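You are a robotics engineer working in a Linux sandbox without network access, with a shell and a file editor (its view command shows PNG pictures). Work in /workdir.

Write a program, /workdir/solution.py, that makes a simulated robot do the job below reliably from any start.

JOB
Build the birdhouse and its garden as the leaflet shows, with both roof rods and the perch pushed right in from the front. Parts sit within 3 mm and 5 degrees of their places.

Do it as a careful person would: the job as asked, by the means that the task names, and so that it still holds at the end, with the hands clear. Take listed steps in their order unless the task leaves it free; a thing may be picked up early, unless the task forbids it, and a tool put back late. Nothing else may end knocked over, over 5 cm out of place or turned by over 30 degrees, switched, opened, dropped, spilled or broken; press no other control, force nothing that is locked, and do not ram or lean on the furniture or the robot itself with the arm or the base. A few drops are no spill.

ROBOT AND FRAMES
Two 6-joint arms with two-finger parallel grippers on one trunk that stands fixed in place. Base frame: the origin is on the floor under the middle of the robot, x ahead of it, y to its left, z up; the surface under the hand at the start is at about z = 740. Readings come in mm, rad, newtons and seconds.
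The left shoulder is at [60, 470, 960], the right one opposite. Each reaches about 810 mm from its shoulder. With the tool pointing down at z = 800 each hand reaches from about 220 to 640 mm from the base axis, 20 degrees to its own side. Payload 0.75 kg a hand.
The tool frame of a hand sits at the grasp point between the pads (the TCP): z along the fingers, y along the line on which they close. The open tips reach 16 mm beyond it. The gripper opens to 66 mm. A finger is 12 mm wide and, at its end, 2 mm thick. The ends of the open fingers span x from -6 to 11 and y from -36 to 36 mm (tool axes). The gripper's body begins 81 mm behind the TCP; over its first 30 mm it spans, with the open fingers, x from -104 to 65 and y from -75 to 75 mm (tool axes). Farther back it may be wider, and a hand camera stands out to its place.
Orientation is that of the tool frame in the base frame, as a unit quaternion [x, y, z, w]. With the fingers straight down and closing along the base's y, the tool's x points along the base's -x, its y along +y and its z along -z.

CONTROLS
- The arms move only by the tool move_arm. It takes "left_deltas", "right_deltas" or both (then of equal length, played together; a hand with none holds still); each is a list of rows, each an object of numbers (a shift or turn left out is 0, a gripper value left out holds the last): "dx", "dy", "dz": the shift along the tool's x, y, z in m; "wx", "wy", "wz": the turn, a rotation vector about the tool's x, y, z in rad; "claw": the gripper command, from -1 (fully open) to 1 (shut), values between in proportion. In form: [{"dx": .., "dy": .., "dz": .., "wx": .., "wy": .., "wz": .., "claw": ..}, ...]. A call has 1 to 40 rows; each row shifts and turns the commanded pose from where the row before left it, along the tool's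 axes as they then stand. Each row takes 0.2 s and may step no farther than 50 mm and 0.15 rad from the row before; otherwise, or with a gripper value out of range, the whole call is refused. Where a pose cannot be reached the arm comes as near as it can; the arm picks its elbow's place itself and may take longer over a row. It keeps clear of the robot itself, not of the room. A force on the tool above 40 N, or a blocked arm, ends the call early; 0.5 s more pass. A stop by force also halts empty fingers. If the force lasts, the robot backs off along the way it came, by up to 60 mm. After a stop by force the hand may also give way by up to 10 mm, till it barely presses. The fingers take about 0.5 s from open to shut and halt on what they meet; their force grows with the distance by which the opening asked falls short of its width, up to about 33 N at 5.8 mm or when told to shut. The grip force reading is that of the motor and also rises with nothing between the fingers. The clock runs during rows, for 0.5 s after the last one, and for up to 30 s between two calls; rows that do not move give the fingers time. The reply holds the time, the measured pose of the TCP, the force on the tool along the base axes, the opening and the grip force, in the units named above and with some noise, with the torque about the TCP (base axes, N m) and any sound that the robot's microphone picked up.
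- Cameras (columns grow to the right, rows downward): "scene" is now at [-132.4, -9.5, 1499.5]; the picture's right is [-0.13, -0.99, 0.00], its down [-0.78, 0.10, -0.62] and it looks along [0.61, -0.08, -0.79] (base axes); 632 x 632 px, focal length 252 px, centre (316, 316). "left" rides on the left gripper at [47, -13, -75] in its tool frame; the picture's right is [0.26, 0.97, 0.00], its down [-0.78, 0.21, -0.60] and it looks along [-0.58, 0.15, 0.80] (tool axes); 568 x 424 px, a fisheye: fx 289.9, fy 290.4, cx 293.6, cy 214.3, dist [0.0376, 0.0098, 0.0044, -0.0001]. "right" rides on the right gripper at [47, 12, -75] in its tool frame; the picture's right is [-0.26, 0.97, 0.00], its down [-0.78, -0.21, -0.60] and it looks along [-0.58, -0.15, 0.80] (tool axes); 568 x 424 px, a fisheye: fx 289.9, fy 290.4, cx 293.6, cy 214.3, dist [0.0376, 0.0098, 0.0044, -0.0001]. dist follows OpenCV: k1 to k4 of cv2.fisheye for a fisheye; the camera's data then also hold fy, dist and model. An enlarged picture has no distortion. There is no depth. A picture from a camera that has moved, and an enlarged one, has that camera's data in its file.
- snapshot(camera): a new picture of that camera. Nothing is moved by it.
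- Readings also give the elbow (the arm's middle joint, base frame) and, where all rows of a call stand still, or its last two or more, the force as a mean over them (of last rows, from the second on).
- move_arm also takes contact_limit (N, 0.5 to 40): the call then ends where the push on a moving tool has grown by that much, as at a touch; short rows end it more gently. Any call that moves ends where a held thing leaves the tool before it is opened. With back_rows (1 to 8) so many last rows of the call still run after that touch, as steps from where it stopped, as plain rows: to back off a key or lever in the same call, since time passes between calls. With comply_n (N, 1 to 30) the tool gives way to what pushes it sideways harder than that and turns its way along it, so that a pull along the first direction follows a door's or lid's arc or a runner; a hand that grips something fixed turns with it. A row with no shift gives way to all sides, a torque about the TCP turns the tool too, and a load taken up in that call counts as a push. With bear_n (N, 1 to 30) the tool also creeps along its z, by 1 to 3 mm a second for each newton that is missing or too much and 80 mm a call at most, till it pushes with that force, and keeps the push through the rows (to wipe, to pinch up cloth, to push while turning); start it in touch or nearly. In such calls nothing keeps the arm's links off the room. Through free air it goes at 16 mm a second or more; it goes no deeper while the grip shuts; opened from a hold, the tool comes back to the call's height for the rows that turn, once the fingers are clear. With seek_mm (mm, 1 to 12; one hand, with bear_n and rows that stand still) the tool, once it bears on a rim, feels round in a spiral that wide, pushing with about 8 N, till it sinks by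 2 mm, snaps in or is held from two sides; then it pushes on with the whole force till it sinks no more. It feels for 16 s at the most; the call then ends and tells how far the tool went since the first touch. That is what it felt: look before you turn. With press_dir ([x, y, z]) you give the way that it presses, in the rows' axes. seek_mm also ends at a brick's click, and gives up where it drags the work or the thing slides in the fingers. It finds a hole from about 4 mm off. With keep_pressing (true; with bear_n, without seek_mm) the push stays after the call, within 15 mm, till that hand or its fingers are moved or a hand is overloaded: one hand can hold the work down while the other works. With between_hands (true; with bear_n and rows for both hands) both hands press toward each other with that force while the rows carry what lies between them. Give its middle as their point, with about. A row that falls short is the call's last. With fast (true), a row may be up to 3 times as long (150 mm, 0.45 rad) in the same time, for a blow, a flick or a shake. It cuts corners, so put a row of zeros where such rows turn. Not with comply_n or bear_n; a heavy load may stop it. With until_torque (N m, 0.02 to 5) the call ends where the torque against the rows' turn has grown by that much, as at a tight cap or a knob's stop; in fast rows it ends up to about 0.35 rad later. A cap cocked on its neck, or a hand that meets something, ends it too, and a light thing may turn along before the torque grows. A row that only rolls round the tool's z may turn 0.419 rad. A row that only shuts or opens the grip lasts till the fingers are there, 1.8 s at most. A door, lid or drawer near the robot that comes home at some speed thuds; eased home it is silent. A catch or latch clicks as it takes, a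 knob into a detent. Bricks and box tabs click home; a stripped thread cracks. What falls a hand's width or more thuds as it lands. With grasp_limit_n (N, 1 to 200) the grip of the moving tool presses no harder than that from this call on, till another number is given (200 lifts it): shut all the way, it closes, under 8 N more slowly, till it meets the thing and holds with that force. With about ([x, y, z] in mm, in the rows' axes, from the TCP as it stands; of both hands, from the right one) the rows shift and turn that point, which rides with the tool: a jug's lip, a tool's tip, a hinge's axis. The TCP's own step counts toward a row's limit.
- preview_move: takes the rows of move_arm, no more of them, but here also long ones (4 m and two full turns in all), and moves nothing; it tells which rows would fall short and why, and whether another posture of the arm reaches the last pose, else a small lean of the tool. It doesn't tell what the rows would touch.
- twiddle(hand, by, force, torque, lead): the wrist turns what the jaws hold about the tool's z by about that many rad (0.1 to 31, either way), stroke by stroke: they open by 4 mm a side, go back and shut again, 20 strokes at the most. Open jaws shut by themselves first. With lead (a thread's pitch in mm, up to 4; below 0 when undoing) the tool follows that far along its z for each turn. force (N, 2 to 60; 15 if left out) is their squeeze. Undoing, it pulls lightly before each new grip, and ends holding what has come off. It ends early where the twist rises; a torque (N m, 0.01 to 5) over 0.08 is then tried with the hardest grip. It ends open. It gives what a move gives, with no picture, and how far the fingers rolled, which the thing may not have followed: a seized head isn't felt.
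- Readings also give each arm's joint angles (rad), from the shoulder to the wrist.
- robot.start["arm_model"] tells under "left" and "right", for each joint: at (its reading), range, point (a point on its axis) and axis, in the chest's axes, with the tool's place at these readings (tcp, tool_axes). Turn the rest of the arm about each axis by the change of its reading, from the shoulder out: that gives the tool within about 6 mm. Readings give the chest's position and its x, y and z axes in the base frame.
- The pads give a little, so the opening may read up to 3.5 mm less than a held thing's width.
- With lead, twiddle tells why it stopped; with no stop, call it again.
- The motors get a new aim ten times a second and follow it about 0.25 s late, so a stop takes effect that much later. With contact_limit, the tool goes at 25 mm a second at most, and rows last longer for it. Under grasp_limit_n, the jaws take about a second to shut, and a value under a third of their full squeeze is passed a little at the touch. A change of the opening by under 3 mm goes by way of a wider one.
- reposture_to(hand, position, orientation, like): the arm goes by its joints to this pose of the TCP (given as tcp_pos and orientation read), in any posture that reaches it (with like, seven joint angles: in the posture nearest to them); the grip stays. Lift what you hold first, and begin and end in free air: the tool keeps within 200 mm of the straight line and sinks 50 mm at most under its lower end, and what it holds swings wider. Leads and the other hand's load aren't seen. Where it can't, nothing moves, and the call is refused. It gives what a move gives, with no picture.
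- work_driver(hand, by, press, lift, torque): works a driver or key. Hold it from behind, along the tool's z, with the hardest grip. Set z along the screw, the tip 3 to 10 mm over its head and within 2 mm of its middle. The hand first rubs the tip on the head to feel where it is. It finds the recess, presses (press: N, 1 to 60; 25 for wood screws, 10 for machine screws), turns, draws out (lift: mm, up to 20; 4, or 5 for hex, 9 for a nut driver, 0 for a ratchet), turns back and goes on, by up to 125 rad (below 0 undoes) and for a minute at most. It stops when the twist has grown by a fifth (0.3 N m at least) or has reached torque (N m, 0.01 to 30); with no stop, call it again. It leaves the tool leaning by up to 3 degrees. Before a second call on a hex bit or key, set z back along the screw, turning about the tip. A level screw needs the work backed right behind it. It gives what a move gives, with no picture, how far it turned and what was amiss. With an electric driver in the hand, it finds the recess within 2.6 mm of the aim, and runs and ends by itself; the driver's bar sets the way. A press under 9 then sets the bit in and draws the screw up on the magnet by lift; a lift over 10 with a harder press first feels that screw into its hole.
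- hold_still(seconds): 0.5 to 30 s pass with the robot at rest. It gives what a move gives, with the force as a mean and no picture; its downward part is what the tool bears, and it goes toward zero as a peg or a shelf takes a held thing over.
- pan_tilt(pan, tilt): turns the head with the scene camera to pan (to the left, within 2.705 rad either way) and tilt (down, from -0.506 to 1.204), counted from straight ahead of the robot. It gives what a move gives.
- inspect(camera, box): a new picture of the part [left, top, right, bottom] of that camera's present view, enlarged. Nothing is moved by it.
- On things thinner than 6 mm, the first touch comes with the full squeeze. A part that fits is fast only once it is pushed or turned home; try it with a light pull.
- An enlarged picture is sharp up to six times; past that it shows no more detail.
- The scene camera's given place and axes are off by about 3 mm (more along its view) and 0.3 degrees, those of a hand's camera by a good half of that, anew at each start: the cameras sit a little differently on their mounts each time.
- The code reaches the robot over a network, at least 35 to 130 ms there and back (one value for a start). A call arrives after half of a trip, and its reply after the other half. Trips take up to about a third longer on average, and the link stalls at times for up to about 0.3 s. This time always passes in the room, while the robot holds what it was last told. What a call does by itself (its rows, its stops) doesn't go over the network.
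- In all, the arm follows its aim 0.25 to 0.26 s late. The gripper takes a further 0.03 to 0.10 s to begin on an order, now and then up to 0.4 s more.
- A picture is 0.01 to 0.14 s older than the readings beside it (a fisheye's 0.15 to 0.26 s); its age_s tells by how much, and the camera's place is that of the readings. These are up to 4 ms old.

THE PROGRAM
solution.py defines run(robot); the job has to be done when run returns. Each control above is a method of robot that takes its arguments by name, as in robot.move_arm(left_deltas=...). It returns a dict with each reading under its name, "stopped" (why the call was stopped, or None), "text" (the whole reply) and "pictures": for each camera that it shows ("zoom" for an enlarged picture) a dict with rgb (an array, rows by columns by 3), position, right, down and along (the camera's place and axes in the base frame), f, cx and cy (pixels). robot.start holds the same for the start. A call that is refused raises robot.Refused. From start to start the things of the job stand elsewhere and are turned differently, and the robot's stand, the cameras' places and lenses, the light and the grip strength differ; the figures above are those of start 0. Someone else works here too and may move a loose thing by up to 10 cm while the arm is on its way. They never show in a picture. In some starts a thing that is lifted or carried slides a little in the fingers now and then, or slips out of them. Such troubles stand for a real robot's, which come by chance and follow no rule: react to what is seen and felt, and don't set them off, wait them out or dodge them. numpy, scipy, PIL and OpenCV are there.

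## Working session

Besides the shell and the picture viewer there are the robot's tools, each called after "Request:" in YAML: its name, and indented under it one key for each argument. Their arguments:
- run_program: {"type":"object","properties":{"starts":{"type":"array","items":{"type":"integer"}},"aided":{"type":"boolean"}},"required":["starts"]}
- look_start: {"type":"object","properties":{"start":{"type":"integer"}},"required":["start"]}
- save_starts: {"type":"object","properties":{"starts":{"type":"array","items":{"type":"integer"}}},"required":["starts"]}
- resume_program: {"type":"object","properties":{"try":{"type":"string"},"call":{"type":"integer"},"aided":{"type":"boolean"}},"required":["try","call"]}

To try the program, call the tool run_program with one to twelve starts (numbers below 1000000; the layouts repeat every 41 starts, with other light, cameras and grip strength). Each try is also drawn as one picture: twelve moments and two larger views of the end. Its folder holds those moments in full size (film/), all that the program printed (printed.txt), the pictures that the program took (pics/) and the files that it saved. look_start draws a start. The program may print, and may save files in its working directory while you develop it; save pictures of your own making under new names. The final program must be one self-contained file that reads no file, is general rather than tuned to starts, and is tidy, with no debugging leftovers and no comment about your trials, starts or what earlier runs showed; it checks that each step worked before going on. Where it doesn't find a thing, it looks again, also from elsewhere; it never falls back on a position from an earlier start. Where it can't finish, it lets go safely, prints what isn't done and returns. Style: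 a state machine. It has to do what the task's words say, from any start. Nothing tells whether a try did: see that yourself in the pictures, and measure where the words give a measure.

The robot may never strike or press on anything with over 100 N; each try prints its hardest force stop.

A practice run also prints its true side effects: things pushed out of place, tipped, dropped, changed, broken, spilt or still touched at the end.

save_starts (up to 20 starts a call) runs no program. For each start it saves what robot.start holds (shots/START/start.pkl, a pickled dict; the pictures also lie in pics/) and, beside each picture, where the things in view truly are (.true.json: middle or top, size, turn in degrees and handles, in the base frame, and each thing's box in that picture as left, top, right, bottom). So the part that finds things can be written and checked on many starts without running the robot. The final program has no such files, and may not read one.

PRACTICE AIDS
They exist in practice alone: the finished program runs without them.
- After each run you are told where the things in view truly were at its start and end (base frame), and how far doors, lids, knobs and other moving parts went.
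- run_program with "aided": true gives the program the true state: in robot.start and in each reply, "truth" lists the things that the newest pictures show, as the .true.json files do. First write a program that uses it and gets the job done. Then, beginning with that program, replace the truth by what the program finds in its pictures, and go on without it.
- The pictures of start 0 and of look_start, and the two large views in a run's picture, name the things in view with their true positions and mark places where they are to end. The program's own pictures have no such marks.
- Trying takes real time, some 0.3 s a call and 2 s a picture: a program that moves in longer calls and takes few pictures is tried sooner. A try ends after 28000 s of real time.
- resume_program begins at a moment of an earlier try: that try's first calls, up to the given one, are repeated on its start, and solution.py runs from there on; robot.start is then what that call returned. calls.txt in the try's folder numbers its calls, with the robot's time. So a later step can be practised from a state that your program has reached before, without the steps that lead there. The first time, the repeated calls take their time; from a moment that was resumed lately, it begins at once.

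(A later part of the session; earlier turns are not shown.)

```bash
cd /workdir && cat src/e_arm.py
```

```text
# ---------------------------------------------------------------- the arms

UPPER_ARM, FOREARM, HAND = np.array([59.55, 0, 300]), 300.0, 199.7
JOINT_LOW = np.array([-2.2, -1.75, 0.36, -2.98, -1.77, -2.98])
JOINT_HIGH = np.array([2.2, 1.17, 2.85, 2.98, 1.95, 2.98])
SAG = np.array([0, 2.8, 2.3, 11, 6, 45]) / 1000
FRICTION = np.array([2.5, 3.2, 6.5, 2.2, 2.6, 2.0]) / 1000
LOAD_FRICTION = np.array([0, 1.6, 0, 0, 0, 0]) / 1000
LEAST_TURN = np.array([0.6, 0.6, 0.8, 1.5, 1.5, 2.0]) / 1000
WIDEST = 66.0
PAD = np.array([4.0, 0, 10])
# The spread of the joints' zeros, of their bending under load, and of the shoulder's and the camera's places.
TUNING_SPREAD = np.r_[[2.5 * DEG] * 6, 0.002, 0.002, 0.01, 0.01, [4] * 3, [0.25 * DEG] * 3, [1.8] * 3, [0.17 * DEG] * 3]
MODEL_DOUBT = doubt(0.8, 0.25)

SHAPES.update({
    "platform": Shape([block((110, 190), (-600, 600), (785, 818), ROBOT)], 20),
    "upper arm": Shape([block((-25, 25), (-52, 52), (0, 325), ROBOT), block((0, 85), (-52, 52), (275, 325), ROBOT)], 20),
    "forearm": Shape([block((-25, 25), (-52, 52), (-25, 90), ROBOT), block((-25, 25), (-32, 32), (90, 215), ROBOT)], 10),
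    "wrist": Shape([block((-22, 22), (-32, 32), (-90, 18), ROBOT)], 10),
    "palm": Shape([block((-36, 36), (-36, 36), (-212, -100), ROBOT), block((-30, 32), (-76, 76), (-102, -78), ROBOT),
                   block((30, 66), (-32, 32), (-112, -72), ROBOT), block((-106, -30), (-26, 26), (-155, -84), ROBOT)], 6),
    "finger": Shape([
        Solid(rectangle(2.5, 4.8, 19, 9.6), 0, 16.3, ROBOT, top=rectangle(4.4, 1.1, 11, 2.2)),
        Solid(rectangle(1.5, 11.5, 44, 20), -30, 0, ROBOT, top=rectangle(2.5, 4.8, 19, 9.6)),
        Solid(rectangle(1, 14, 58, 24), -47, -30, ROBOT, top=rectangle(1.5, 11.5, 44, 20)),
        Solid(rectangle(1, 14, 58, 24), -72, -47, ROBOT)], 3),
})


class Setback(Exception):
    """A step did not work out."""


class Unseen(Setback):
    """The pictures do not show a thing where it was thought to be."""

    @property
    def thing(self):
        return self.args[0]

    def __str__(self):
        return f"the {self.thing.name} is not seen where it should be"


def link_frames(joints):
    """Frames of the upper arm, forearm, wrist and tool, from the shoulder."""
    q = np.moveaxis(joints, -1, 0)
    upper = turn(Z, q[0]) @ turn(Y, q[1])
    fore = upper @ pose(UPPER_ARM) @ turn(Y, q[2])
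    wrist = fore @ shift(z=FOREARM) @ turn(Z, q[3])
    return upper, fore, wrist, wrist @ turn(Y, q[4]) @ turn(Z, q[5]) @ shift(z=HAND)


def joint_loads(joints):
    """The torque of the arm's weight on each joint, in N m."""
    upper, fore, wrist, tool = (frame[..., :3, :3] for frame in link_frames(joints))
    hand = 0.755 * tool @ Z
    lower = hand + 3.4 * fore @ Z
    whole = lower + 5.9 * upper @ unit(UPPER_ARM)
    pairs = [(0 * whole, whole), (upper @ Y, whole), (fore @ Y, lower), (fore @ Z, hand), (wrist @ Y, hand),
             (tool @ Z, -0.1 * tool @ X)]
    return np.stack([axis[..., 1] * lever[..., 0] - axis[..., 0] * lever[..., 1] for axis, lever in pairs], -1)


def joints_for(tool, flip):
    """Joint angles for tool poses seen from the shoulder; flip is the sign of the wrist's bend."""
    wrist = place_of(tool, -HAND * Z)
    length, kink = norm(UPPER_ARM), np.arctan2(UPPER_ARM[0], UPPER_ARM[2])
    bend = np.arccos(np.clip(((wrist ** 2).sum(-1) - length ** 2 - FOREARM ** 2) / (2 * length * FOREARM), -1, 1))
    lean = (np.arctan2(norm(wrist[..., :2]), wrist[..., 2])
            - np.arctan2(FOREARM * np.sin(bend), length + FOREARM * np.cos(bend)))
    waist = np.arctan2(wrist[..., 1], wrist[..., 0])
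    rest = turn(Y, -lean - bend) @ turn(Z, -waist) @ tool
    return np.stack([waist, lean - kink, bend + kink, np.arctan2(flip * rest[..., 1, 2], flip * rest[..., 0, 2]),
                     flip * np.arccos(np.clip(rest[..., 2, 2], -1, 1)),
                     np.arctan2(flip * rest[..., 2, 1], -flip * rest[..., 2, 0])], -1)


def within_limits(joints):
    return ((joints > JOINT_LOW) & (joints < JOINT_HIGH)).all(-1)


class Arm:
    """One arm: where its hand truly is, as learnt from its camera, and how to get it somewhere."""

    def __init__(self, robot, side):
        self.robot, self.side = robot, side
        self.sign = 1 if side == "left" else -1
        self.shoulder = shift(60, 470 * self.sign, 960)
        self.joint_signs = np.array([-self.sign, 1, 1, -self.sign, 1, -self.sign])
        self.tuning, self.tuning_root = np.zeros(len(TUNING_SPREAD)), np.diag(TUNING_SPREAD)
        self.sightings, self.leftovers = [], np.zeros((0, 6))
        self.hand = Body(side + " hand", SHAPES["palm"])
        self.limbs = [Body(name, SHAPES[name]) for name in ("upper arm", "forearm", "wrist")] + [self.hand]
        self.fingers = [Body("finger", SHAPES["finger"], self.hand) for _ in range(2)]
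        self.held = self.other = self.way_back = None
        self.shut = False
        self.read(robot.start)
        picture = robot.start["pictures"][side]
        self.mount = inverse(self.reading) @ picture_pose(picture)
        self.camera = Camera(side, picture, self.hand, self.mount)
        self.command = self.joints - SAG * joint_loads(self.joints)

    def read(self, reply):
        side = self.side
        self.reading = pose(reply[side + "_tcp_pos"], Rotation.from_quat(reply[side + "_orientation"]).as_matrix())
        self.gap = reply[side + "_finger_gap"]
        self.force = np.array(reply.get(side + "_mean force", reply[side + "_wrist_force"]))  #DBG
        self.refine(np.delete(reply[side + "_joint angles"], 2) * self.joint_signs)

    def refine(self, joints):
        """Sharpens the coarse joint readings by the reading of the tool's pose."""
        weights = np.r_[[5.0] * 3, [800] * 3]
        trials = joints + np.vstack([np.zeros(6), np.eye(6)]) * 5e-4
        errors = step_of(inverse(self.reading) @ self.shoulder @ link_frames(trials)[3]) * weights
        slopes = (errors[1:] - errors[0]).T
        self.joints = joints - 5e-4 * np.linalg.solve(slopes.T @ slopes + np.eye(6), slopes.T @ errors[0])
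        self.place_links()

    def place_links(self):
        for limb, frame in zip(self.limbs, self.frames(self.joints)):
            limb.local = frame
        self.hand.local = self.hand.local @ self.trim(self.joints)
        for finger, frame in zip(self.fingers, finger_frames(self.gap)):
            finger.local = frame

    def ghosts(self, joints):
        """Bodies for the limbs and fingers as they would stand in a posture."""
        frames = self.frames(joints)
        return [Body(limb.name, limb.shape, None, frame) for limb, frame in zip(self.limbs[:3], frames)] + hand_at(frames[3], self.gap)

    @property
    def flip(self):
        return 1 if self.joints[4] >= 0 else -1

    def bending(self, joints, tuning):
        """What the true joint angles have over their readings."""
        bend = np.zeros(tuning.shape[:-1] + (6,))
        bend[..., 1:5] = tuning[..., 6:10]
        return tuning[..., :6] + bend * joint_loads(joints)

    def frames(self, joints, tuning=None):
        tuning = self.tuning if tuning is None else tuning
        shoulder = self.shoulder @ nudge(tuning[..., 10:16])
        return [shoulder @ frame for frame in link_frames(joints + self.bending(joints, tuning))]

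    def trim(self, joints):
        """What the tuned model left unexplained in nearby postures."""
        postures = np.array([sighting[0] for sighting in self.sightings]).reshape(-1, 6)
        weights = (norm(joints[..., None, :] - postures) / 0.4 + 1e-3) ** -4
        return nudge(weights @ self.leftovers / (weights.sum(-1, keepdims=True) + 1))

    def tool(self, joints):
        return self.frames(joints)[3] @ self.trim(joints)

    def solve(self, poses, flip, rounds=2):
        """The joint readings at which the hand truly has these poses."""
        poses = inverse(self.shoulder @ nudge(self.tuning[10:16])) @ poses
        joints = joints_for(poses, flip) - self.tuning[:6]
        for _ in range(rounds):
            joints = joints_for(poses @ inverse(self.trim(joints)), flip) - self.bending(joints, self.tuning)
        return joints

    def camera_errors(self, joints, seen):
        """How far the model's camera lies from where it was seen, and the slopes of that by the tuning."""
        trials = (self.tuning + np.vstack([0 * TUNING_SPREAD, np.diag(TUNING_SPREAD)]) / 100)[:, None]
        errors = step_of(self.camera.local @ inverse(seen) @ self.frames(joints, trials)[3] @ self.mount
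                         @ nudge(trials[..., 16:]) @ inverse(self.camera.local))
        return errors[0], np.moveaxis(errors[1:] - errors[0], 0, -1) * 100 / TUNING_SPREAD

    def hand_doubt(self):
        root = self.camera_errors(self.joints[None], self.camera.pose)[1][0] @ self.tuning_root
        return root @ root.T + 2 * MODEL_DOUBT

    def learn(self):
        """Retunes the model after the hand's pose has been fitted to pictures."""
        self.sightings = [sighting for sighting in self.sightings if norm(sighting[0] - self.joints) > 0.2]
        self.sightings.append((self.joints, self.camera.pose,
                               np.linalg.cholesky(np.linalg.inv(4 * self.hand.covariance + MODEL_DOUBT)).T))
        note("row", "sightings", (self.side, self.joints, self.camera.pose, self.hand.covariance, self.mount))  #DBG
        joints, seen, weights = (np.array(column) for column in zip(*self.sightings))
        for _ in range(3):
            errors, slopes = self.camera_errors(joints, seen)
            errors, slopes = weights @ errors[..., None], weights @ slopes
            trust = (1 + (errors ** 2).sum(1, keepdims=True) / 15) ** -0.5 if len(joints) > 4 else 1
            errors, slopes = (errors * trust).ravel(), (slopes * trust).reshape(-1, len(self.tuning))
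            covariance = np.linalg.inv(slopes.T @ slopes + np.diag(TUNING_SPREAD ** -2))
            self.tuning = self.tuning - covariance @ (slopes.T @ errors + self.tuning / TUNING_SPREAD ** 2)
        self.tuning_root = np.linalg.cholesky((covariance + covariance.T) / 2)
        mount = self.mount @ nudge(self.tuning[16:])
        if self.held is not None:
            self.held.local = mount @ inverse(self.camera.local) @ self.held.local
        self.camera.local = mount
        self.leftovers = step_of(inverse(self.frames(joints)[3]) @ seen @ inverse(mount))
        log("  learn", self.side, len(joints), "left over", self.leftovers[-1, :3], self.leftovers[-1, 3:] / DEG)  #DBG
        self.place_links()

    def play(self, steps, **options):
        """Sends rows of steps, each maybe with a gripper command, and reads both arms."""
        keys = ("dx", "dy", "dz", "wx", "wy", "wz", "claw")
        rows = [dict(zip(keys, map(float, (*step[:3] / 1000, *step[3:])))) for step in steps]
        reply = self.robot.move_arm(**{self.side + "_deltas": rows}, **options)
        note("clock", reply["clock"])  #DBG
        self.read(reply)
        self.other.read(reply)
        note("reply", reply)  #DBG
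        if reply["stopped"]:
            self.command = self.joints - SAG * joint_loads(self.joints)
            raise Setback(f"the {self.side} arm was stopped: {reply['stopped']}")

    def grip(self, gap):
        self.shut = gap == 0
        self.play([np.r_[np.zeros(6), claw(gap)]] * 2)

    def follow(self, path, gain=0.8, **options):
        """Goes through rows of joint readings, leading each joint by its sag and friction.

        The lead against friction is taken back at the end, so that the arm rests without creeping.
        The gain is the share of the final miss that later moves allow for.
        """
        for rows in np.array_split(path, len(path) // 33 + 1):
            loads = joint_loads(rows)
            leads = np.clip(np.diff(rows, axis=0, prepend=self.joints[None]) / 1e-4, -1, 1)
            leads *= np.abs(rows - self.joints).max(0) > LEAST_TURN
            commands = rows - SAG * loads + leads * (FRICTION + LOAD_FRICTION * np.abs(loads))
            commands = np.vstack([self.command, commands, commands[-1], rows[-1] - SAG * loads[-1]])
            tools = link_frames(commands)[3]
            tools = np.concatenate([tools[:1]] + [between(a, b, 49, 0.147) for a, b in zip(tools, tools[1:])])
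            steps, self.command = step_of(inverse(tools[:-1]) @ tools[1:]), commands[-1]
            started = self.joints  #DBG
            self.play(steps, **options)
            note("row", "moves", (self.side, started, rows, leads[-1], self.joints, gain, self.force, options))  #DBG
            if np.abs(self.joints - rows[-1]).max() > 0.6:
                self.reposture(rows[-1])
            else:
                self.command = self.command + gain * (self.joints - rows[-1])

    def reposture(self, joints):
        """Has the robot take up a posture that it did not keep to while following the tool's poses."""
        command = joints - SAG * joint_loads(joints)
        goal = self.shoulder @ link_frames(command)[3]
        log("  REPOSTURE", self.joints, joints)  #DBG
        try:
            self.read(self.robot.reposture_to(
                hand=self.side, position=goal[:3, 3].tolist(), like=np.insert(command * self.joint_signs, 2, 0).tolist(),
                orientation=Rotation.from_matrix(goal[:3, :3]).as_quat().tolist()))
            self.command = command
        except self.robot.Refused as refusal:
            self.command = self.joints - SAG * joint_loads(self.joints)
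            raise Setback(f"the {self.side} arm cannot change its posture: {refusal}") from refusal

    def paced(self, corners, speed):
        """Rows along joint-space corners that start and end gently; speed is in mm a row."""
        corners = np.vstack([self.joints, corners])
        dense = np.vstack([corners[:1]] + [np.linspace(a, b, 13)[1:] for a, b in zip(corners, corners[1:])])
        tools = link_frames(dense)[3]
        steps = step_of(inverse(tools[:-1]) @ tools[1:])
        effort = np.maximum.reduce([norm(steps[:, :3]), 290 * norm(steps[:, 3:]), 200 * np.abs(np.diff(dense, axis=0)).max(1)])
        progress = np.r_[0, np.cumsum(effort + 1e-9)]
        ramp = 3 if speed > 20 else 2
        count = int(progress[-1] / speed) + ramp
        strides = np.minimum(np.minimum(np.arange(count) + 1, count - np.arange(count)), ramp)
        marks = np.cumsum(strides) / strides.sum() * progress[-1]
        return np.stack([np.interp(marks, progress, column) for column in dense.T], 1)

    def track(self, poses):
        """Joint readings along poses that go on from the present posture."""
        both = np.stack([self.solve(poses, 1), self.solve(poses, -1)], 1)
        path = [self.joints]
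        for pair in both:
            path.append(pair[np.argmin(norm(pair - path[-1]))])
        path = np.array(path)
        if np.abs(np.diff(path, axis=0)).max() > 0.7 or ((path < JOINT_LOW - 0.05) | (path > JOINT_HIGH + 0.05))[1:].any():
            raise Setback(f"the {self.side} hand cannot get there in a straight line")
        return path[1:]

    def glide(self, *goals, speed=14, gain=0.7):
        """Takes the hand in straight lines through true poses; the robot plays yielding rows most exactly."""
        poses = np.concatenate([between(a, b, 8, 0.04) for a, b in zip((self.hand.pose, *goals), goals)])
        self.follow(self.paced(self.track(poses), speed), gain, comply_n=30)
        log("  glide off by", place_of(self.hand.pose, PAD) - place_of(goals[-1], PAD), self.force, self.gap)  #DBG

    def settle(self, goal, tolerance, tries=3):
        """Glides to a pose till the pads are within the tolerance of their place."""
        for _ in range(tries):
            if norm(place_of(goal, PAD) - place_of(self.hand.pose, PAD)) > tolerance:
                self.glide(goal, speed=7, gain=0.5)

    def press(self, goal, way, speed, gain=0.5):
        """A glide that may be held up along one direction; only its miss across that is allowed for later."""
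        self.glide(goal, speed=speed, gain=0)
        level = pose(way * (way @ (self.hand.pose - goal)[:3, 3])) @ goal
        self.command = self.command + gain * (self.joints - self.track(level[None])[0])


def claw(gap):
    return 1 - 2 * min(gap, WIDEST) / WIDEST


def finger_frames(gap):
    return [turn(Z, angle) @ shift(y=gap / 2) for angle in (0, np.pi)]


def hand_at(tool, gap):
    fingers = [Body("finger", SHAPES["finger"], None, tool @ frame) for frame in finger_frames(gap)]
    return [Body("palm", SHAPES["palm"], None, tool), *fingers]
```

```bash
cd /workdir && sed -n 1,290p src/f_plan.py
```

```text
# ---------------------------------------------------------------- keeping clear

PROBES = {}


def probes(shape):
    """Points that stand for a shape's surface in tests of clearance."""
    if shape not in PROBES:
        PROBES[shape] = np.vstack([shape.outline_points(np.clip(shape.radius / 11, 4, 20)), shape.skin()[0][::2]])
    return PROBES[shape]


def clearance(shape, frames, obstacles, table=True):
    """For each pose of a shape, its distance from the obstacles and the table; 25 mm at most."""
    result = np.full(len(frames), 25.0)
    middles = place_of(frames, shape.middle)
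    low = middles[:, 2] < TABLE_Z + shape.radius + 25
    if table and low.any():
        result[low] = np.minimum(carry(frames[low], probes(shape))[..., 2].min(1) - TABLE_Z, 25)
    for body in obstacles:
        back = inverse(body.pose)
        beyond = np.abs(carry(back, middles) - body.shape.middle) - (body.shape.high - body.shape.low) / 2
        near = norm(np.maximum(beyond, 0)) < shape.radius + 20
        if near.any():
            distances = body.shape.distance(carry(back @ frames[near], probes(shape)))
            result[near] = np.minimum(result[near], distances.min(1))
    return result


def hand_room(tools, gaps, things, touched=None):
    """The room to spare around palm and fingers in each tool pose; the fingers may meet the touched thing."""
    others = [thing for thing in things if thing is not touched]
    fingers = [clearance(SHAPES["finger"], tools @ frame, others) for frame in finger_frames(gaps)]
    return np.minimum.reduce([clearance(SHAPES["palm"], tools, things) - 4, *fingers])


def arm_room(arm, joints, things):
    _, fore, wrist, _ = arm.frames(joints)
    return np.minimum(clearance(SHAPES["forearm"], fore, things) - 10, clearance(SHAPES["wrist"], wrist, things) - 8)


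def room(world, arm, joints, more=()):
    """The room to spare around a whole arm and its load in each posture."""
    own = [arm.held, *arm.limbs, *arm.fingers]
    things, tools = [body for body in [*world.known(), *world.links, *more] if body not in own], arm.tool(joints)
    spare = np.minimum(arm_room(arm, joints, things), hand_room(tools, arm.gap, things))
    return spare if arm.held is None else np.minimum(spare, clearance(arm.held.shape, tools @ arm.held.local, things))


def tightness(spare):
    return np.where(spare < 0.3, np.inf, 2.5 * np.maximum(1 - spare / 6, 0) ** 2)


def strain(joints):
    """How awkward each posture of sequences (.. x n x 6) is for fine work; infinite where it can't be reached."""
    margin, bend = np.minimum(joints - JOINT_LOW, JOINT_HIGH - joints), np.abs(joints[..., 4])
    cost = (6 * np.maximum(0.25 - margin, 0).sum(-1) + 2 * np.maximum(1.0 - joints[..., 2], 0)
            + 6 * np.maximum(0.4 - bend, 0))
    leap = np.abs(np.diff(joints, axis=-2, prepend=joints[..., :1, :])).max(-1)
    return np.where((margin < 0.03).any(-1) | (bend < 0.15) | (leap > 1.2), np.inf, cost)


def easiest(arm, poses):
    """For sequences of tool poses (m x n), the joints and the worst strain with the better bend of the wrist."""
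    joints = np.stack([arm.solve(poses, flip, 0) for flip in (1, -1)])
    costs = strain(joints).max(-1) + np.array([[0], [0.7]])
    better = np.argmin(costs, 0), np.arange(len(poses))
    return joints[better], costs[better]


def displaced(joints, offset):
    """The posture with the hand shifted by about this offset."""
    frame = link_frames(joints)[3]
    wrist = place_of(frame, -HAND * Z)
    moved = wrist + offset
    moved[:2] *= min(1, np.sqrt(max(max(norm(wrist), 590) ** 2 - moved[2] ** 2, 1)) / norm(moved[:2]))
    result = joints_for(pose(moved - wrist) @ frame, np.sign(joints[4]))
    if np.abs(result - joints)[3:].max() > 1 or not within_limits(result):
        result[3:] = joints[3:]
    return np.clip(result, JOINT_LOW, JOINT_HIGH) if offset.any() else joints


def way_up(world, arm, joints):
    """The steep direction in which the hand leaves a posture with the most room."""
    ways = [Z] + [Z + lean * turn(Z, angle)[:3, 0] for lean in (0.4, 1) for angle in np.arange(8) * np.pi / 4]
    postures = np.array([displaced(joints, way * height) for way in ways for height in (15, 35, 60, 90)])
    return ways[np.argmax(np.minimum(room(world, arm, postures), 13).reshape(len(ways), -1).sum(1))]


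def route(world, arm, goal):
    """Corners in joint space that take an arm and its load to the goal posture clear of everything."""
    ends = np.array([arm.joints, goal])
    spare_at_ends, places = room(world, arm, ends), link_frames(ends)[3][:, :3, 3]
    leave, arrive = way_up(world, arm, arm.joints), way_up(world, arm, goal)
    options = []
    for first, second in ((0, 0), (40, 40), (90, 40), (40, 90), (110, 110), (170, 110), (110, 170), (190, 190), (270, 270)):
        corners = np.array([arm.joints, displaced(arm.joints, leave * first / 2), displaced(arm.joints, leave * first),
                            displaced(goal, arrive * second), displaced(goal, arrive * second / 2), goal])
        path = np.vstack([np.linspace(a, b, int(np.abs((b - a) * (40, 40, 40, 16, 20, 10)).max()) + 2)[1:]
                          for a, b in zip(corners, corners[1:])])
        away = norm(link_frames(path)[3][:, None, :3, 3] - places)
        wanted = np.minimum((spare_at_ends - 1.5 + 0.1 * np.maximum(away - 30, 0)).min(1), 14)
        shortfall = (wanted - room(world, arm, path)).max()
        if shortfall <= 0:
            return corners[1:]
        options.append((shortfall, corners[1:]))
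    shortfall, corners = min(options, key=lambda option: option[0])
    log("  route short by", shortfall, spare_at_ends)  #DBG
    if shortfall > 9:
        raise Setback(f"the {arm.side} arm has no clear way")
    return corners


def vantage(world, arm, target, distance, azimuth, elevation, roll=0.0, more=()):
    """The posture that has a hand's camera look at a point from about this far and this direction."""
    changes = np.array(list(itertools.product(np.arange(-3, 4) * 0.3, np.arange(-2, 4) * 0.2, np.arange(-3, 4) * 0.4,
                                              (0, 0.25, 0.6))))
    around, up = azimuth + changes[:, 0], np.clip(elevation + changes[:, 1], 0.15, 1.5)
    out = np.c_[np.cos(around) * np.cos(up), np.sin(around) * np.cos(up), np.sin(up)]
    eyes = pose(target + out * distance * (1 + changes[:, 3:]), axes(-out, -Z)) @ turn(Z, roll + changes[:, 2])
    tools = eyes @ inverse(pose(arm.camera.local[:3, 3], axes((-0.3, 0.08 * arm.sign, 0.95), X)))
    joints = arm.solve(tools, 1, 1)
    costs = strain(joints[:, None])[:, 0] + (changes ** 2 * (2, 4, 1, 4)).sum(1)
    for index in np.array_split(np.argsort(costs)[:min(np.isfinite(costs).sum(), 300)], 15):
        clear = room(world, arm, joints[index], more) >= 14 if len(index) else np.zeros(0, bool)
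        if clear.any():
            return joints[index[np.argmax(clear)]]
    raise Setback(f"the {arm.side} hand cannot get a view")


# ---------------------------------------------------------------- grips and seats

HALF_TURN = turn(Z, np.array([0, np.pi]))
ACROSS = turn(Z, np.pi / 2)
ALL_ROUND = np.arange(24) * 15 * DEG
STANDOFF, LIFT, HOVER = 50.0, 28.0, 18.0


def tip_reach(tilt):
    """How far the fingertips reach beyond the pads' middle in a direction at this tilt from their own."""
    return 6.3 * abs(np.cos(tilt * DEG)) + 5.5 * abs(np.sin(tilt * DEG))


def board_grips(spots, opening=18):
    """Grips on a board's faces from rows of (x, z, least tilt, most tilt, best tilt, cost)."""
    return [(shift(x, 0, z) @ turn(Y, np.pi + tilt * DEG), cost + ((tilt - best) / 45) ** 2, 6, opening)
            for x, z, least, most, best, cost in spots for tilt in np.arange(least, most + 1, 7.5)]


def round_grips(frame, spots, sink, spare):
    """Grips across a turned part from rows of (place on its axis, width, least, most and best tilt, cost).

    The fingertips reach no more than `sink` beyond the axis.
    """
    return [(frame @ shift(min(sink - tip_reach(90 - tilt), 0), 0, z) @ turn(Y, tilt * DEG),
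             cost + ((tilt - best) / 45) ** 2, width, width + spare)
            for z, width, least, most, best, cost in spots for tilt in range(least, most + 1, 15)]


def pinch_grips(frame, width, opening, sink, cost, tilts=range(-45, 46, 15)):
    """Grips from above the frame that close along its y and reach so far under its origin."""
    return [(frame @ shift(z=tip_reach(tilt) - sink) @ turn(Y, np.pi + tilt * DEG), cost + (tilt / 40) ** 2, width, opening)
            for tilt in tilts]


def flat_grips(spots):
    """Grips on the edges of a board that lies flat, from rows of (x, z, angle of the pinch from x, width, opening)."""
    return [grip for x, z, angle, width, opening in spots for side in ((1, -1) if x else (1,))
            for grip in pinch_grips(shift(side * x, 3, z) @ turn(Y, side * angle) @ pose(rotation=np.c_[Z, X, Y]),
                                    width, opening, 4.8, 3, range(-30, 31, 15))]


def both_sides(grips):
    return [(twin @ frame, *rest) for frame, *rest in grips for twin in HALF_TURN]


class Kind:
    """How things of one shape are handled.

    A grip is given as the pads' pose on the thing, its cost, the width there and the fingers' opening for it.
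    The twins are the turns that leave the thing the same; the noses are the points that go in first.
    The spare grips serve only to pass the thing to the other hand.
    """

    def __init__(self, twins, noses, grips, spare_grips=()):
        pads, self.costs, self.widths, self.openings = (np.repeat(column, 2, 0) for column in zip(*grips, *spare_grips))
        pads[1::2] = pads[1::2] @ HALF_TURN[1]
        self.grips, self.twins, self.noses = twins @ (pads @ pose(-PAD))[:, None], twins, noses
        self.spare = np.arange(len(pads)) >= 2 * len(grips)


def floor_grips():
    """Pinches between a slot and the floor's edge."""
    bars = [bar for side in (-1, 1) for bar in [(shift(70.075 * side, HOUSE_Y - 5) @ ACROSS, 29.85, 0),
                                                (shift(48 * side, -100.575), 8.85, 0.5), (shift(28 * side, 92.575), 24.85, 1)]]
    return [grip for frame, width, cost in bars for grip in pinch_grips(frame, width, width + 4.4, 5.8, cost)]


GABLE_SPOTS = [(0, 115, 0, 60, 0, 0), (36, 92, -30, 75, 20, 2)]
GABLE_TABS = [(-28, 0, -8), (28, 0, -8)]
LUG_PINCH = (42.1, 115.2, PITCH, 20, 28)
TULIP = Kind(turn(Z, ALL_ROUND), [(0, 0, -8)], round_grips(np.eye(4), [(37, 22, 90, 180, 165, 0)], 8, 14),
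             round_grips(np.eye(4), [(14, 8, 90, 90, 90, 1)], 4, 12))
KINDS = {SHAPES[name]: kind for name, kind in {
    "floor": Kind(HALF_TURN[:1], [], floor_grips()),
    "plain gable": Kind(HALF_TURN, GABLE_TABS, board_grips(GABLE_SPOTS),
                        board_grips([(44, 50, 45, 120, 75, 0.5)]) + flat_grips([LUG_PINCH])),
    "entrance gable": Kind(HALF_TURN[:1], GABLE_TABS, both_sides(board_grips(GABLE_SPOTS, 24)), both_sides(
        board_grips([(44, 50, 45, 120, 75, 0.5)]) + flat_grips([LUG_PINCH, (34.9, 80, 0, 40.2, 52)]))),
    "wall": Kind(HALF_TURN, [(-20, 0, -8), (20, 0, -8)],
                 board_grips([(0, 81, 0, 60, 0, 0), (12, 82, -45, 45, 0, 0.3), (22, 83, -45, 45, 0, 0.8)]),
                 board_grips([(34, 72, 15, 60, 45, 0.3), (33, 40, 45, 120, 75, 0.3)]) + flat_grips([(24.9, 60, 0, 37.2, 45)])),
    "ridge": Kind(HALF_TURN, [(-47, 0, 0), (47, 0, 0)], board_grips([(0, 29, 0, 60, 0, 0), (13, 36, -60, 60, 0, 0.7)]),
                  board_grips([(48, 32, 15, 105, 45, 0.3)]) + flat_grips([(30, 26, np.pi / 2, 52, 62)])),
    "roof": Kind(np.concatenate([HALF_TURN, HALF_TURN @ turn(X, np.pi)]), [(-47, 0, 0), (47, 0, 0)],
                 board_grips([(53.5 + tip_reach(90 - tilt), z, tilt, tilt, 70, z / 60)
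                              for z in (0, 12, 24, 34) for tilt in np.arange(30, 91, 7.5)]),
                 board_grips([(15, 30, -45, 45, 0, 0.3)]) + flat_grips([(57.65, 0, 0, 14.7, 19.4)])),
    "rod": Kind(turn(Y, ALL_ROUND), [(0, 128, 0)], round_grips(LYING, [(-10, 14, 15, 90, 45, 0)], 5, 9),
                round_grips(LYING, [(50, 6, 60, 120, 90, 0.5)], 3.5, 12)),
    "perch": Kind(turn(Y, ALL_ROUND), [(0, 16, 0)],
                  round_grips(LYING, [(-32, 13, 15, 75, 45, 0.2), (-19, 13, 30, 90, 45, 0)], 3.5, 9),
                  round_grips(LYING, [(9, 8, 90, 135, 105, 0.5)], 3.5, 9) + pinch_grips(shift(y=-12), 56, 66, 3.5, 1, [0])),
    "fence": Kind(HALF_TURN, [(-14, 0, -8), (14, 0, -8)],
                  board_grips([(0, 23, 0, 60, 0, 0), (8, 24, -60, 60, 0, 0.3), (23, 24, -45, 75, 15, 1.2)])
                  + pinch_grips(shift(z=21) @ ACROSS, 60, 66, 7, 0.7, range(0, 61, 15)),
                  flat_grips([(0, 14, 0, 60, 66), (8, 14.75, np.pi / 2, 46.5, 56)])),
    "pink tulip": TULIP,
    "yellow tulip": TULIP,
}.items()}


class Seat:
    """A place for a part on a base, and the way out of it.

    The gates tell how far out along that way the part meets a narrow opening.
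    A swerve is a sideways shift that the way takes on between two such depths.
    """

    def __init__(self, name, shape, base, local, gates, out=Z, swerve=(0 * Z, (0, 1))):
        self.name, self.shape, self.base, self.local = name, shape, base, local
        self.gates, self.out, self.swerve, self.hover = gates, out, swerve, max(gates[0] + HOVER, swerve[1][1] + 6)
        self.part, self.done = None, False

    @property
    def way(self):
        return self.base.pose[:3, :3] @ self.out

    def pose_at(self, depth):
        aside = np.multiply.outer(np.interp(depth, self.swerve[1], (0, 1)), self.swerve[0])
        return self.base.pose @ pose(np.multiply.outer(depth, self.out) + aside) @ self.local

    def stages(self, grips):
        """For each grip the tool's poses when hovering, half way in, home and drawn back."""
        poses = self.pose_at([self.hover, self.hover / 2, 0]) @ grips[..., None, :, :]
        return np.concatenate([poses, poses[..., -1:, :, :] @ shift(z=-STANDOFF)], -3)

    def miss(self, frame, points):
        """For a part's pose, how far these points are out along the way and aside of it, and how far it is turned."""
        places = carry(frame, points)
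        out = (places - carry(self.pose_at(0), points)) @ self.way
        aside = norm(np.cross(places - carry(self.pose_at(out.mean()), points), self.way))
        turned_by = step_of(inverse(self.pose_at(0)) @ frame)[3:] * (1 - self.shape.axis)
        return out.max(), aside.max(), norm(turned_by)

    def holds(self, frame, millimetres, degrees):
        out, aside, turned_by = self.miss(frame, [self.shape.middle])
        return np.hypot(out, aside) < millimetres and turned_by < degrees * DEG


def leaflet_steps(floor):
    """The seats that each step of the leaflet fills."""
    def seat(name, shape, *more):
        return Seat(name, SHAPES[shape], floor, *more)

    sides = (("left", -1), ("right", 1))
    return [
        [seat("back gable", "plain gable", shift(y=BACK_Y), [8.5])],
        [seat("front gable", "entrance gable", shift(y=FRONT_Y), [8.5])],
        [seat(name + " wall", "wall", shift(52 * side, HOUSE_Y) @ ACROSS, [126.5, 8.5], Z, (-9 * side * X, (11.5, 120)))
         for name, side in sides],
        [seat("ridge", "ridge", shift(0, HOUSE_Y, 107.7) @ ACROSS, [27, 14.6, 12.3])],
        [seat(name + " roof panel", "roof", shift(y=HOUSE_Y) @ slope(side) @ pose(3 * Z, np.c_[Y, Z, X]), [20],
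              slope(side)[:3, 2]) for name, side in sides],
        [seat(name + " rod", "rod", shift(y=HOUSE_Y - 65) @ slope(side) @ shift(z=EYE_HEIGHT), [113, 19], -Y,
              (6 * slope(side)[:3, 2], (116, 140))) for name, side in sides],
        [seat("perch", "perch", shift(0, FRONT_Y - 9, 44), [16], -Y)],
        [seat(name + " fence", "fence", shift(48 * side, -93), [8.5]) for name, side in sides]
        + [seat(name, name, shift(60 * side, -58), [8]) for name, side in (("pink tulip", -1), ("yellow tulip", 1))],
    ]
```

```bash
cd /workdir && sed -n 290,540p src/f_plan.py
```

```text
    ]


# ---------------------------------------------------------------- planning

Transfer = namedtuple("Transfer", "cost arm part seat grip width opening flip passes_on", defaults=[False])
HANDOVER_COST = 3.0
MEETINGS = pose((370, 0, 1040), Rotation.from_quat(RANDOM.normal(size=(1500, 4))).as_matrix())


def pick_stages(tools):
    """The tool's poses around grips: standing off, half way, gripping and lifted."""
    return np.stack([tools @ shift(z=-STANDOFF), tools @ shift(z=-STANDOFF / 2), tools, shift(z=LIFT) @ tools], -3)


def rate(arm, stages, gaps, things, touched=None):
    """Costs and wrist bends for the stages (grips x twins x 4) of picking or placing; one gap for each grip."""
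    poses, gaps = stages.reshape(-1, 4, 4, 4), np.repeat(gaps, stages.shape[1])
    joints, costs = easiest(arm, poses)
    spare = np.where(np.isfinite(costs), 25.0, 0)
    for stage in (2, 0, 1, 3):
        live = spare > 0
        if live.any():
            spare[live] = np.minimum.reduce([spare[live], arm_room(arm, joints[live, stage], things),
                                             hand_room(poses[live, stage], gaps[live], things, touched)])
    return (costs + tightness(spare)).reshape(stages.shape[:2]), np.sign(joints[:, 0, 4]).reshape(stages.shape[:2])


def rate_picks(arm, part, things, failures=()):
    """Costs and wrist bends for picking a part with each grip and twin; grips like failed ones cost more."""
    kind = KINDS[part.shape]
    costs, flips = rate(arm, pick_stages(part.pose @ kind.grips), kind.openings, things, part)
    for failed in failures:
        if failed.arm is arm and failed.part is part:
            costs += np.exp(-norm(step_of(inverse(failed.grip) @ kind.grips) / np.repeat([20, 0.3], 3)))
    return costs + kind.costs[:, None], flips


def rate_placing(arm, seat, things):
    """For each grip the cost of bringing a part into the seat with it."""
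    kind = KINDS[seat.shape]
    costs = np.full(len(kind.costs), np.inf)
    costs[~kind.spare] = rate(arm, seat.stages(kind.grips[~kind.spare]), kind.widths[~kind.spare] + 5, things)[0].min(1)
    return costs


def transfer(cost, arm, part, seat, index, flip):
    kind = KINDS[part.shape]
    return Transfer(cost, arm, part, seat, kind.grips[index], kind.widths[index[0]], kind.openings[index[0]], flip)


def best_few(costs, count):
    """The indices of the least finite costs, best first."""
    return [np.unravel_index(index, costs.shape) for index in np.argsort(costs, None)[:min(count, np.isfinite(costs).sum())]]


def plan_transfer(world, arms, part, seat, failures):
    """The cheapest way for one hand to pick a part where it is and bring it into a seat."""
    plans = []
    for arm in arms:
        costs, flips = rate_picks(arm, part, world.obstacles(), failures)
        if np.isfinite(costs).any():
            costs += rate_placing(arm, seat, world.obstacles(part))[:, None]
        plans += [transfer(costs[index], arm, part, seat, index, flips[index]) for index in best_few(costs, 1)]
    return cheapest(plans)


def cheapest(plans):
    return min((plan for plan in plans if plan is not None and np.isfinite(plan.cost)),
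               key=lambda plan: plan.cost, default=None)


def plan_placing(world, arm, seat):
    """For the part as it is held, the best of its twins for a seat and the wrist's bend to go with it."""
    twins = KINDS[seat.shape].twins
    stages = seat.stages(twins @ inverse(arm.held.local))
    joints, costs = easiest(arm, stages)
    things, tools = world.obstacles(arm.held), stages.reshape(-1, 4, 4)
    spare = np.minimum(arm_room(arm, joints.reshape(-1, 6), things), hand_room(tools, arm.gap + 3, things))
    costs += tightness(spare.reshape(len(twins), -1).min(1) + 2)
    return next(((twins[index], np.sign(joints[index][0, 4])) for index in best_few(costs, 1)), None)


def plan_meeting(giver, hold, grip, opening, things):
    """The cost and the two postures in which one hand has a part by this hold and the other by this grip."""
    arms = giver, giver.other
    joints, costs = zip(*[easiest(arm, MEETINGS[:, None] @ tool @ shift(z=[0, -STANDOFF]))
                          for arm, tool in zip(arms, (hold, grip))])
    costs = sum(cost + 0.05 * (posture[:, 0, 3:] ** 2) @ (2, 0, 1) for cost, posture in zip(costs, joints))
    for (index,) in best_few(costs, 10):
        giving, taking = (posture[index] for posture in joints)
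        around = things + giver.ghosts(giving[0])[:3]
        spare = [arm_room(giver, giving, things), hand_room(giver.tool(giving), opening, things),
                 arm_room(giver.other, taking, around), hand_room(giver.other.tool(taking), opening, around)]
        if np.min(spare) > 10:
            return costs[index], giving[0], taking[0]
    return np.inf, None, None


def plan_handover(world, giving, placing, twice):
    """The other hand's transfer of a part that it takes over, and the posture in which it is held out to it.

    `placing` has each arm's costs of seating the part; `twice` lets the part go back to the first hand after that.
    """
    part, taker = giving.part, giving.arm.other
    kind = KINDS[part.shape]
    costs = kind.costs + np.where(kind.spare & twice, 2 * HANDOVER_COST, placing[taker])
    costs = np.repeat(costs[:, None], len(kind.twins), 1)
    live = np.isfinite(costs)
    tools, gaps = MEETINGS[0] @ kind.grips[live], kind.openings[np.nonzero(live)[0]]
    spare = [hand_room(tools @ shift(z=-own), gaps, hand_at(MEETINGS[0] @ giving.grip @ shift(z=-other), giving.opening))
             for own, other in ((0, 0), (25, 0), (0, 25))]
    costs[live] += tightness(np.min(spare, 0) / 2 - 1.5)
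    for index in best_few(costs, 12):
        taking = transfer(costs[index], taker, part, giving.seat, index, 1)._replace(passes_on=kind.spare[index[0]])
        cost, held_out, posture = plan_meeting(giving.arm, giving.grip, taking.grip, taking.opening, world.obstacles(part))
        if cost < 2 and (not taking.passes_on or plan_handover(world, taking, placing, False)[0]):
            return taking._replace(cost=taking.cost + cost + HANDOVER_COST, flip=np.sign(posture[4])), held_out
    return None, None


def plan_relay(world, arms, part, seat, failures):
    """The cheapest pick of a part that goes to its seat by way of the other hand."""
    placing = {arm: rate_placing(arm, seat, world.obstacles(part)) for arm in arms}
    picks = []
    for arm in arms:
        costs, flips = rate_picks(arm, part, world.obstacles(), failures)
        costs[costs > costs.min(1, keepdims=True)] = np.inf
        spare = KINDS[part.shape].spare[:, None]
        picks += [transfer(costs[index], arm, part, seat, index, flips[index])._replace(passes_on=True)
                  for group in (spare, ~spare) for index in best_few(np.where(group, costs, np.inf), 6)]
    for twice in (False, True):
        onward = [plan_handover(world, pick, placing, twice)[0] for pick in picks]
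        plan = cheapest(pick._replace(cost=pick.cost + rest.cost) for pick, rest in zip(picks, onward) if rest)
        if plan:
            return plan
    return None


def plan_parking(world, arms, tulip, failures):
    """A transfer of a tulip to a free hole of the garden holder."""
    holder = world["garden holder"]
    holes = [shift(0, y, 15) for y in (25, 75)]
    taken = [thing.local[1, 3] for thing in world.group(holder) if thing is not holder]
    return cheapest(plan_transfer(world, arms, tulip, Seat("garden holder", tulip.shape, holder, hole, [8]), failures)
                    for hole in holes if all(abs(y - hole[1, 3]) > 20 for y in taken))


def site_costs(world, arms, work, sites):
    """For each (part, seat) of the work in turn, its cost with the floor at each of the sites."""
    floor, rows = world["floor"], []
    house = [Body(thing.name, thing.shape, None, thing.pose) for thing in world.group(floor)
             if all(thing is not part for part, _ in work)]
    gone = world.group(floor)
    for part, seat in work:
        kind, best = KINDS[part.shape], np.full(len(sites), np.inf)
        gone.append(part)
        stages = seat.stages(kind.grips.reshape(-1, 4, 4))
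        fits = tightness(hand_room(stages[:, 2], np.repeat(kind.widths, len(kind.twins)) + 5, house))
        stages = inverse(floor.pose) @ stages[:, [0, 2]]
        for arm in arms:
            picks = rate_picks(arm, part, world.obstacles(*gone))[0].min(1) if part.known else kind.costs
            picks = np.where(kind.spare, np.inf, np.minimum(picks, kind.costs + HANDOVER_COST + 1))
            costs = np.repeat(picks, len(kind.twins)) + fits
            order = np.argsort(costs)[:min(np.isfinite(costs).sum(), 120)]
            for index in order[::len(order) // 40 + 1]:
                open_sites = best > costs[index]
                strains = easiest(arm, sites[open_sites, None] @ stages[index])[1]
                best[open_sites] = np.minimum(best[open_sites], strains + costs[index])
        rows.append(best)
        house.append(Body(part.name, part.shape, None, seat.pose_at(0)))
    return np.array(rows)


def floor_room(sites, things):
    """For each pose of the floor, how far its outline keeps from the things, seen from above."""
    spare = np.full(sites.shape[:-2], 60.0)
    for thing in things:
        points = carry(thing.pose, thing.shape.edge_points)
        points = points[np.unique(np.round(points[:, :2] / 10), axis=0, return_index=True)[1]]
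        near = norm(sites[..., :2, 3] - thing.middle[:2]) < thing.shape.radius + SHAPES["floor"].radius + 40
        beyond = np.abs(carry(inverse(sites[near]), points)[..., :2]) - SHAPES["floor"].high[:2]
        spare[near] = np.minimum(spare[near], beyond.max(-1).min(-1))
    return spare


def plan_drag(world, arms, work):
    """The floor's way to the site that suits the coming work best, and the loose tulips that are in that way."""
    floor = world["floor"]
    start = floor.pose[:3, 3]
    xs, ys = (middle + 20 * np.arange(min((low - middle) // 20, 0), max((high - middle) // 20, 0) + 1)
              for middle, low, high in ((start[0], 320, 640), (start[1], -200, 200)))
    sites = shift(xs[:, None, None], ys[:, None], start[2]) @ turn(Z, heading(floor.pose) + ALL_ROUND)
    here = (np.argmin(np.abs(xs - start[0])), np.argmin(np.abs(ys - start[1])), 0)
    others = [thing for thing in world.known() if floor not in thing.chain()]
    tulips = [thing for thing in others if KINDS.get(thing.shape) is TULIP and thing.parent is None]
    spare = np.minimum(floor_room(sites, [thing for thing in others if thing not in tulips]),
                       carry(sites, floor.shape.corners)[..., 0].min(-1) - world.near_edge + 15)
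    crowded = sum((floor_room(sites, [tulip]) < 22 for tulip in tulips), np.zeros(spare.shape))
    toll = np.where(spare < min(5, spare[here] - 2), np.inf, np.maximum(18 - spare, 0) ** 2 / 200 + 0.2 * crowded)
    moves = np.indices((3, 3, 3)).reshape(3, -1).T - 1
    efforts = 0.12 * norm(moves * (1, 1, 1.6))
    effort = np.full(spare.shape, np.inf)
    effort[here] = 0
    for _ in range(50):
        padded = np.pad(effort, ((1, 1), (1, 1), (0, 0)), constant_values=np.inf)
        arrivals = np.array([np.roll(padded, move, (0, 1, 2))[1:-1, 1:-1] + cost for move, cost in zip(moves, efforts)])
        effort = np.minimum(effort, arrivals.min(0) + toll)
    nodes = np.argwhere(np.isfinite(effort) & ((sites[..., 0, 3] < 570) | (effort == 0)))
    index = tuple(nodes.T)
    costs = np.minimum(site_costs(world, arms, work, sites[index]), 12)
    excess = costs - costs.min(1, keepdims=True)
    scores = (np.maximum.accumulate(excess).mean(0) + excess.sum(0) + excess[0]
              + effort[index] + (effort[index] > 0) * (1.5 + crowded[index] + 2 * toll[index]))
    path = [tuple(nodes[np.argmin(scores)])]
    log("site", sites[path[0]][:2, 3], heading(sites[path[0]]) / DEG, "score", scores.min(), "now", scores[effort[index] == 0], costs[:, np.argmin(scores)].round(1))  #DBG
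    arrivals[len(moves) // 2] = np.inf
    while path[0] != here and len(path) < 60:
        path.insert(0, tuple((path[0] - moves[np.argmin(arrivals[(slice(None), *path[0])])]) % spare.shape))
    way = sites[tuple(np.transpose(path))]
    return way[1:], [tulip for tulip in tulips if floor_room(way[1:], [tulip]).min(initial=60) < 22]


def plan_leg(world, arms, way, failures):
    """The pinch between a slot and the floor's edge that gets farthest along the floor's way, and how far."""
    floor, plans = world["floor"], []
    kind, house = KINDS[floor.shape], world.group(floor)
    for arm, flip in itertools.product(arms, (1, -1)):
        picks = rate_picks(arm, floor, world.obstacles(), failures)[0][:, 0]
        for index in np.nonzero(np.isfinite(picks))[0]:
            tools = np.concatenate([floor.pose[None], way]) @ kind.grips[index, 0]
            joints = arm.solve(np.stack([tools, tools @ shift(z=-STANDOFF)]), flip, 0)
            things = world.obstacles(*house)
            spare = np.minimum(arm_room(arm, joints[0], things), hand_room(tools, kind.openings[index], things))
            costs = np.maximum.accumulate(strain(joints).max(0) + tightness(spare))[1:]
            count = np.isfinite(costs).sum()
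            if count:
                cost = picks[index] + costs[count - 1] + (count < len(way)) * 2 + len(way) - count
                plans.append(transfer(cost, arm, floor, way[:count], (index, 0), flip))
    return cheapest(plans)
```

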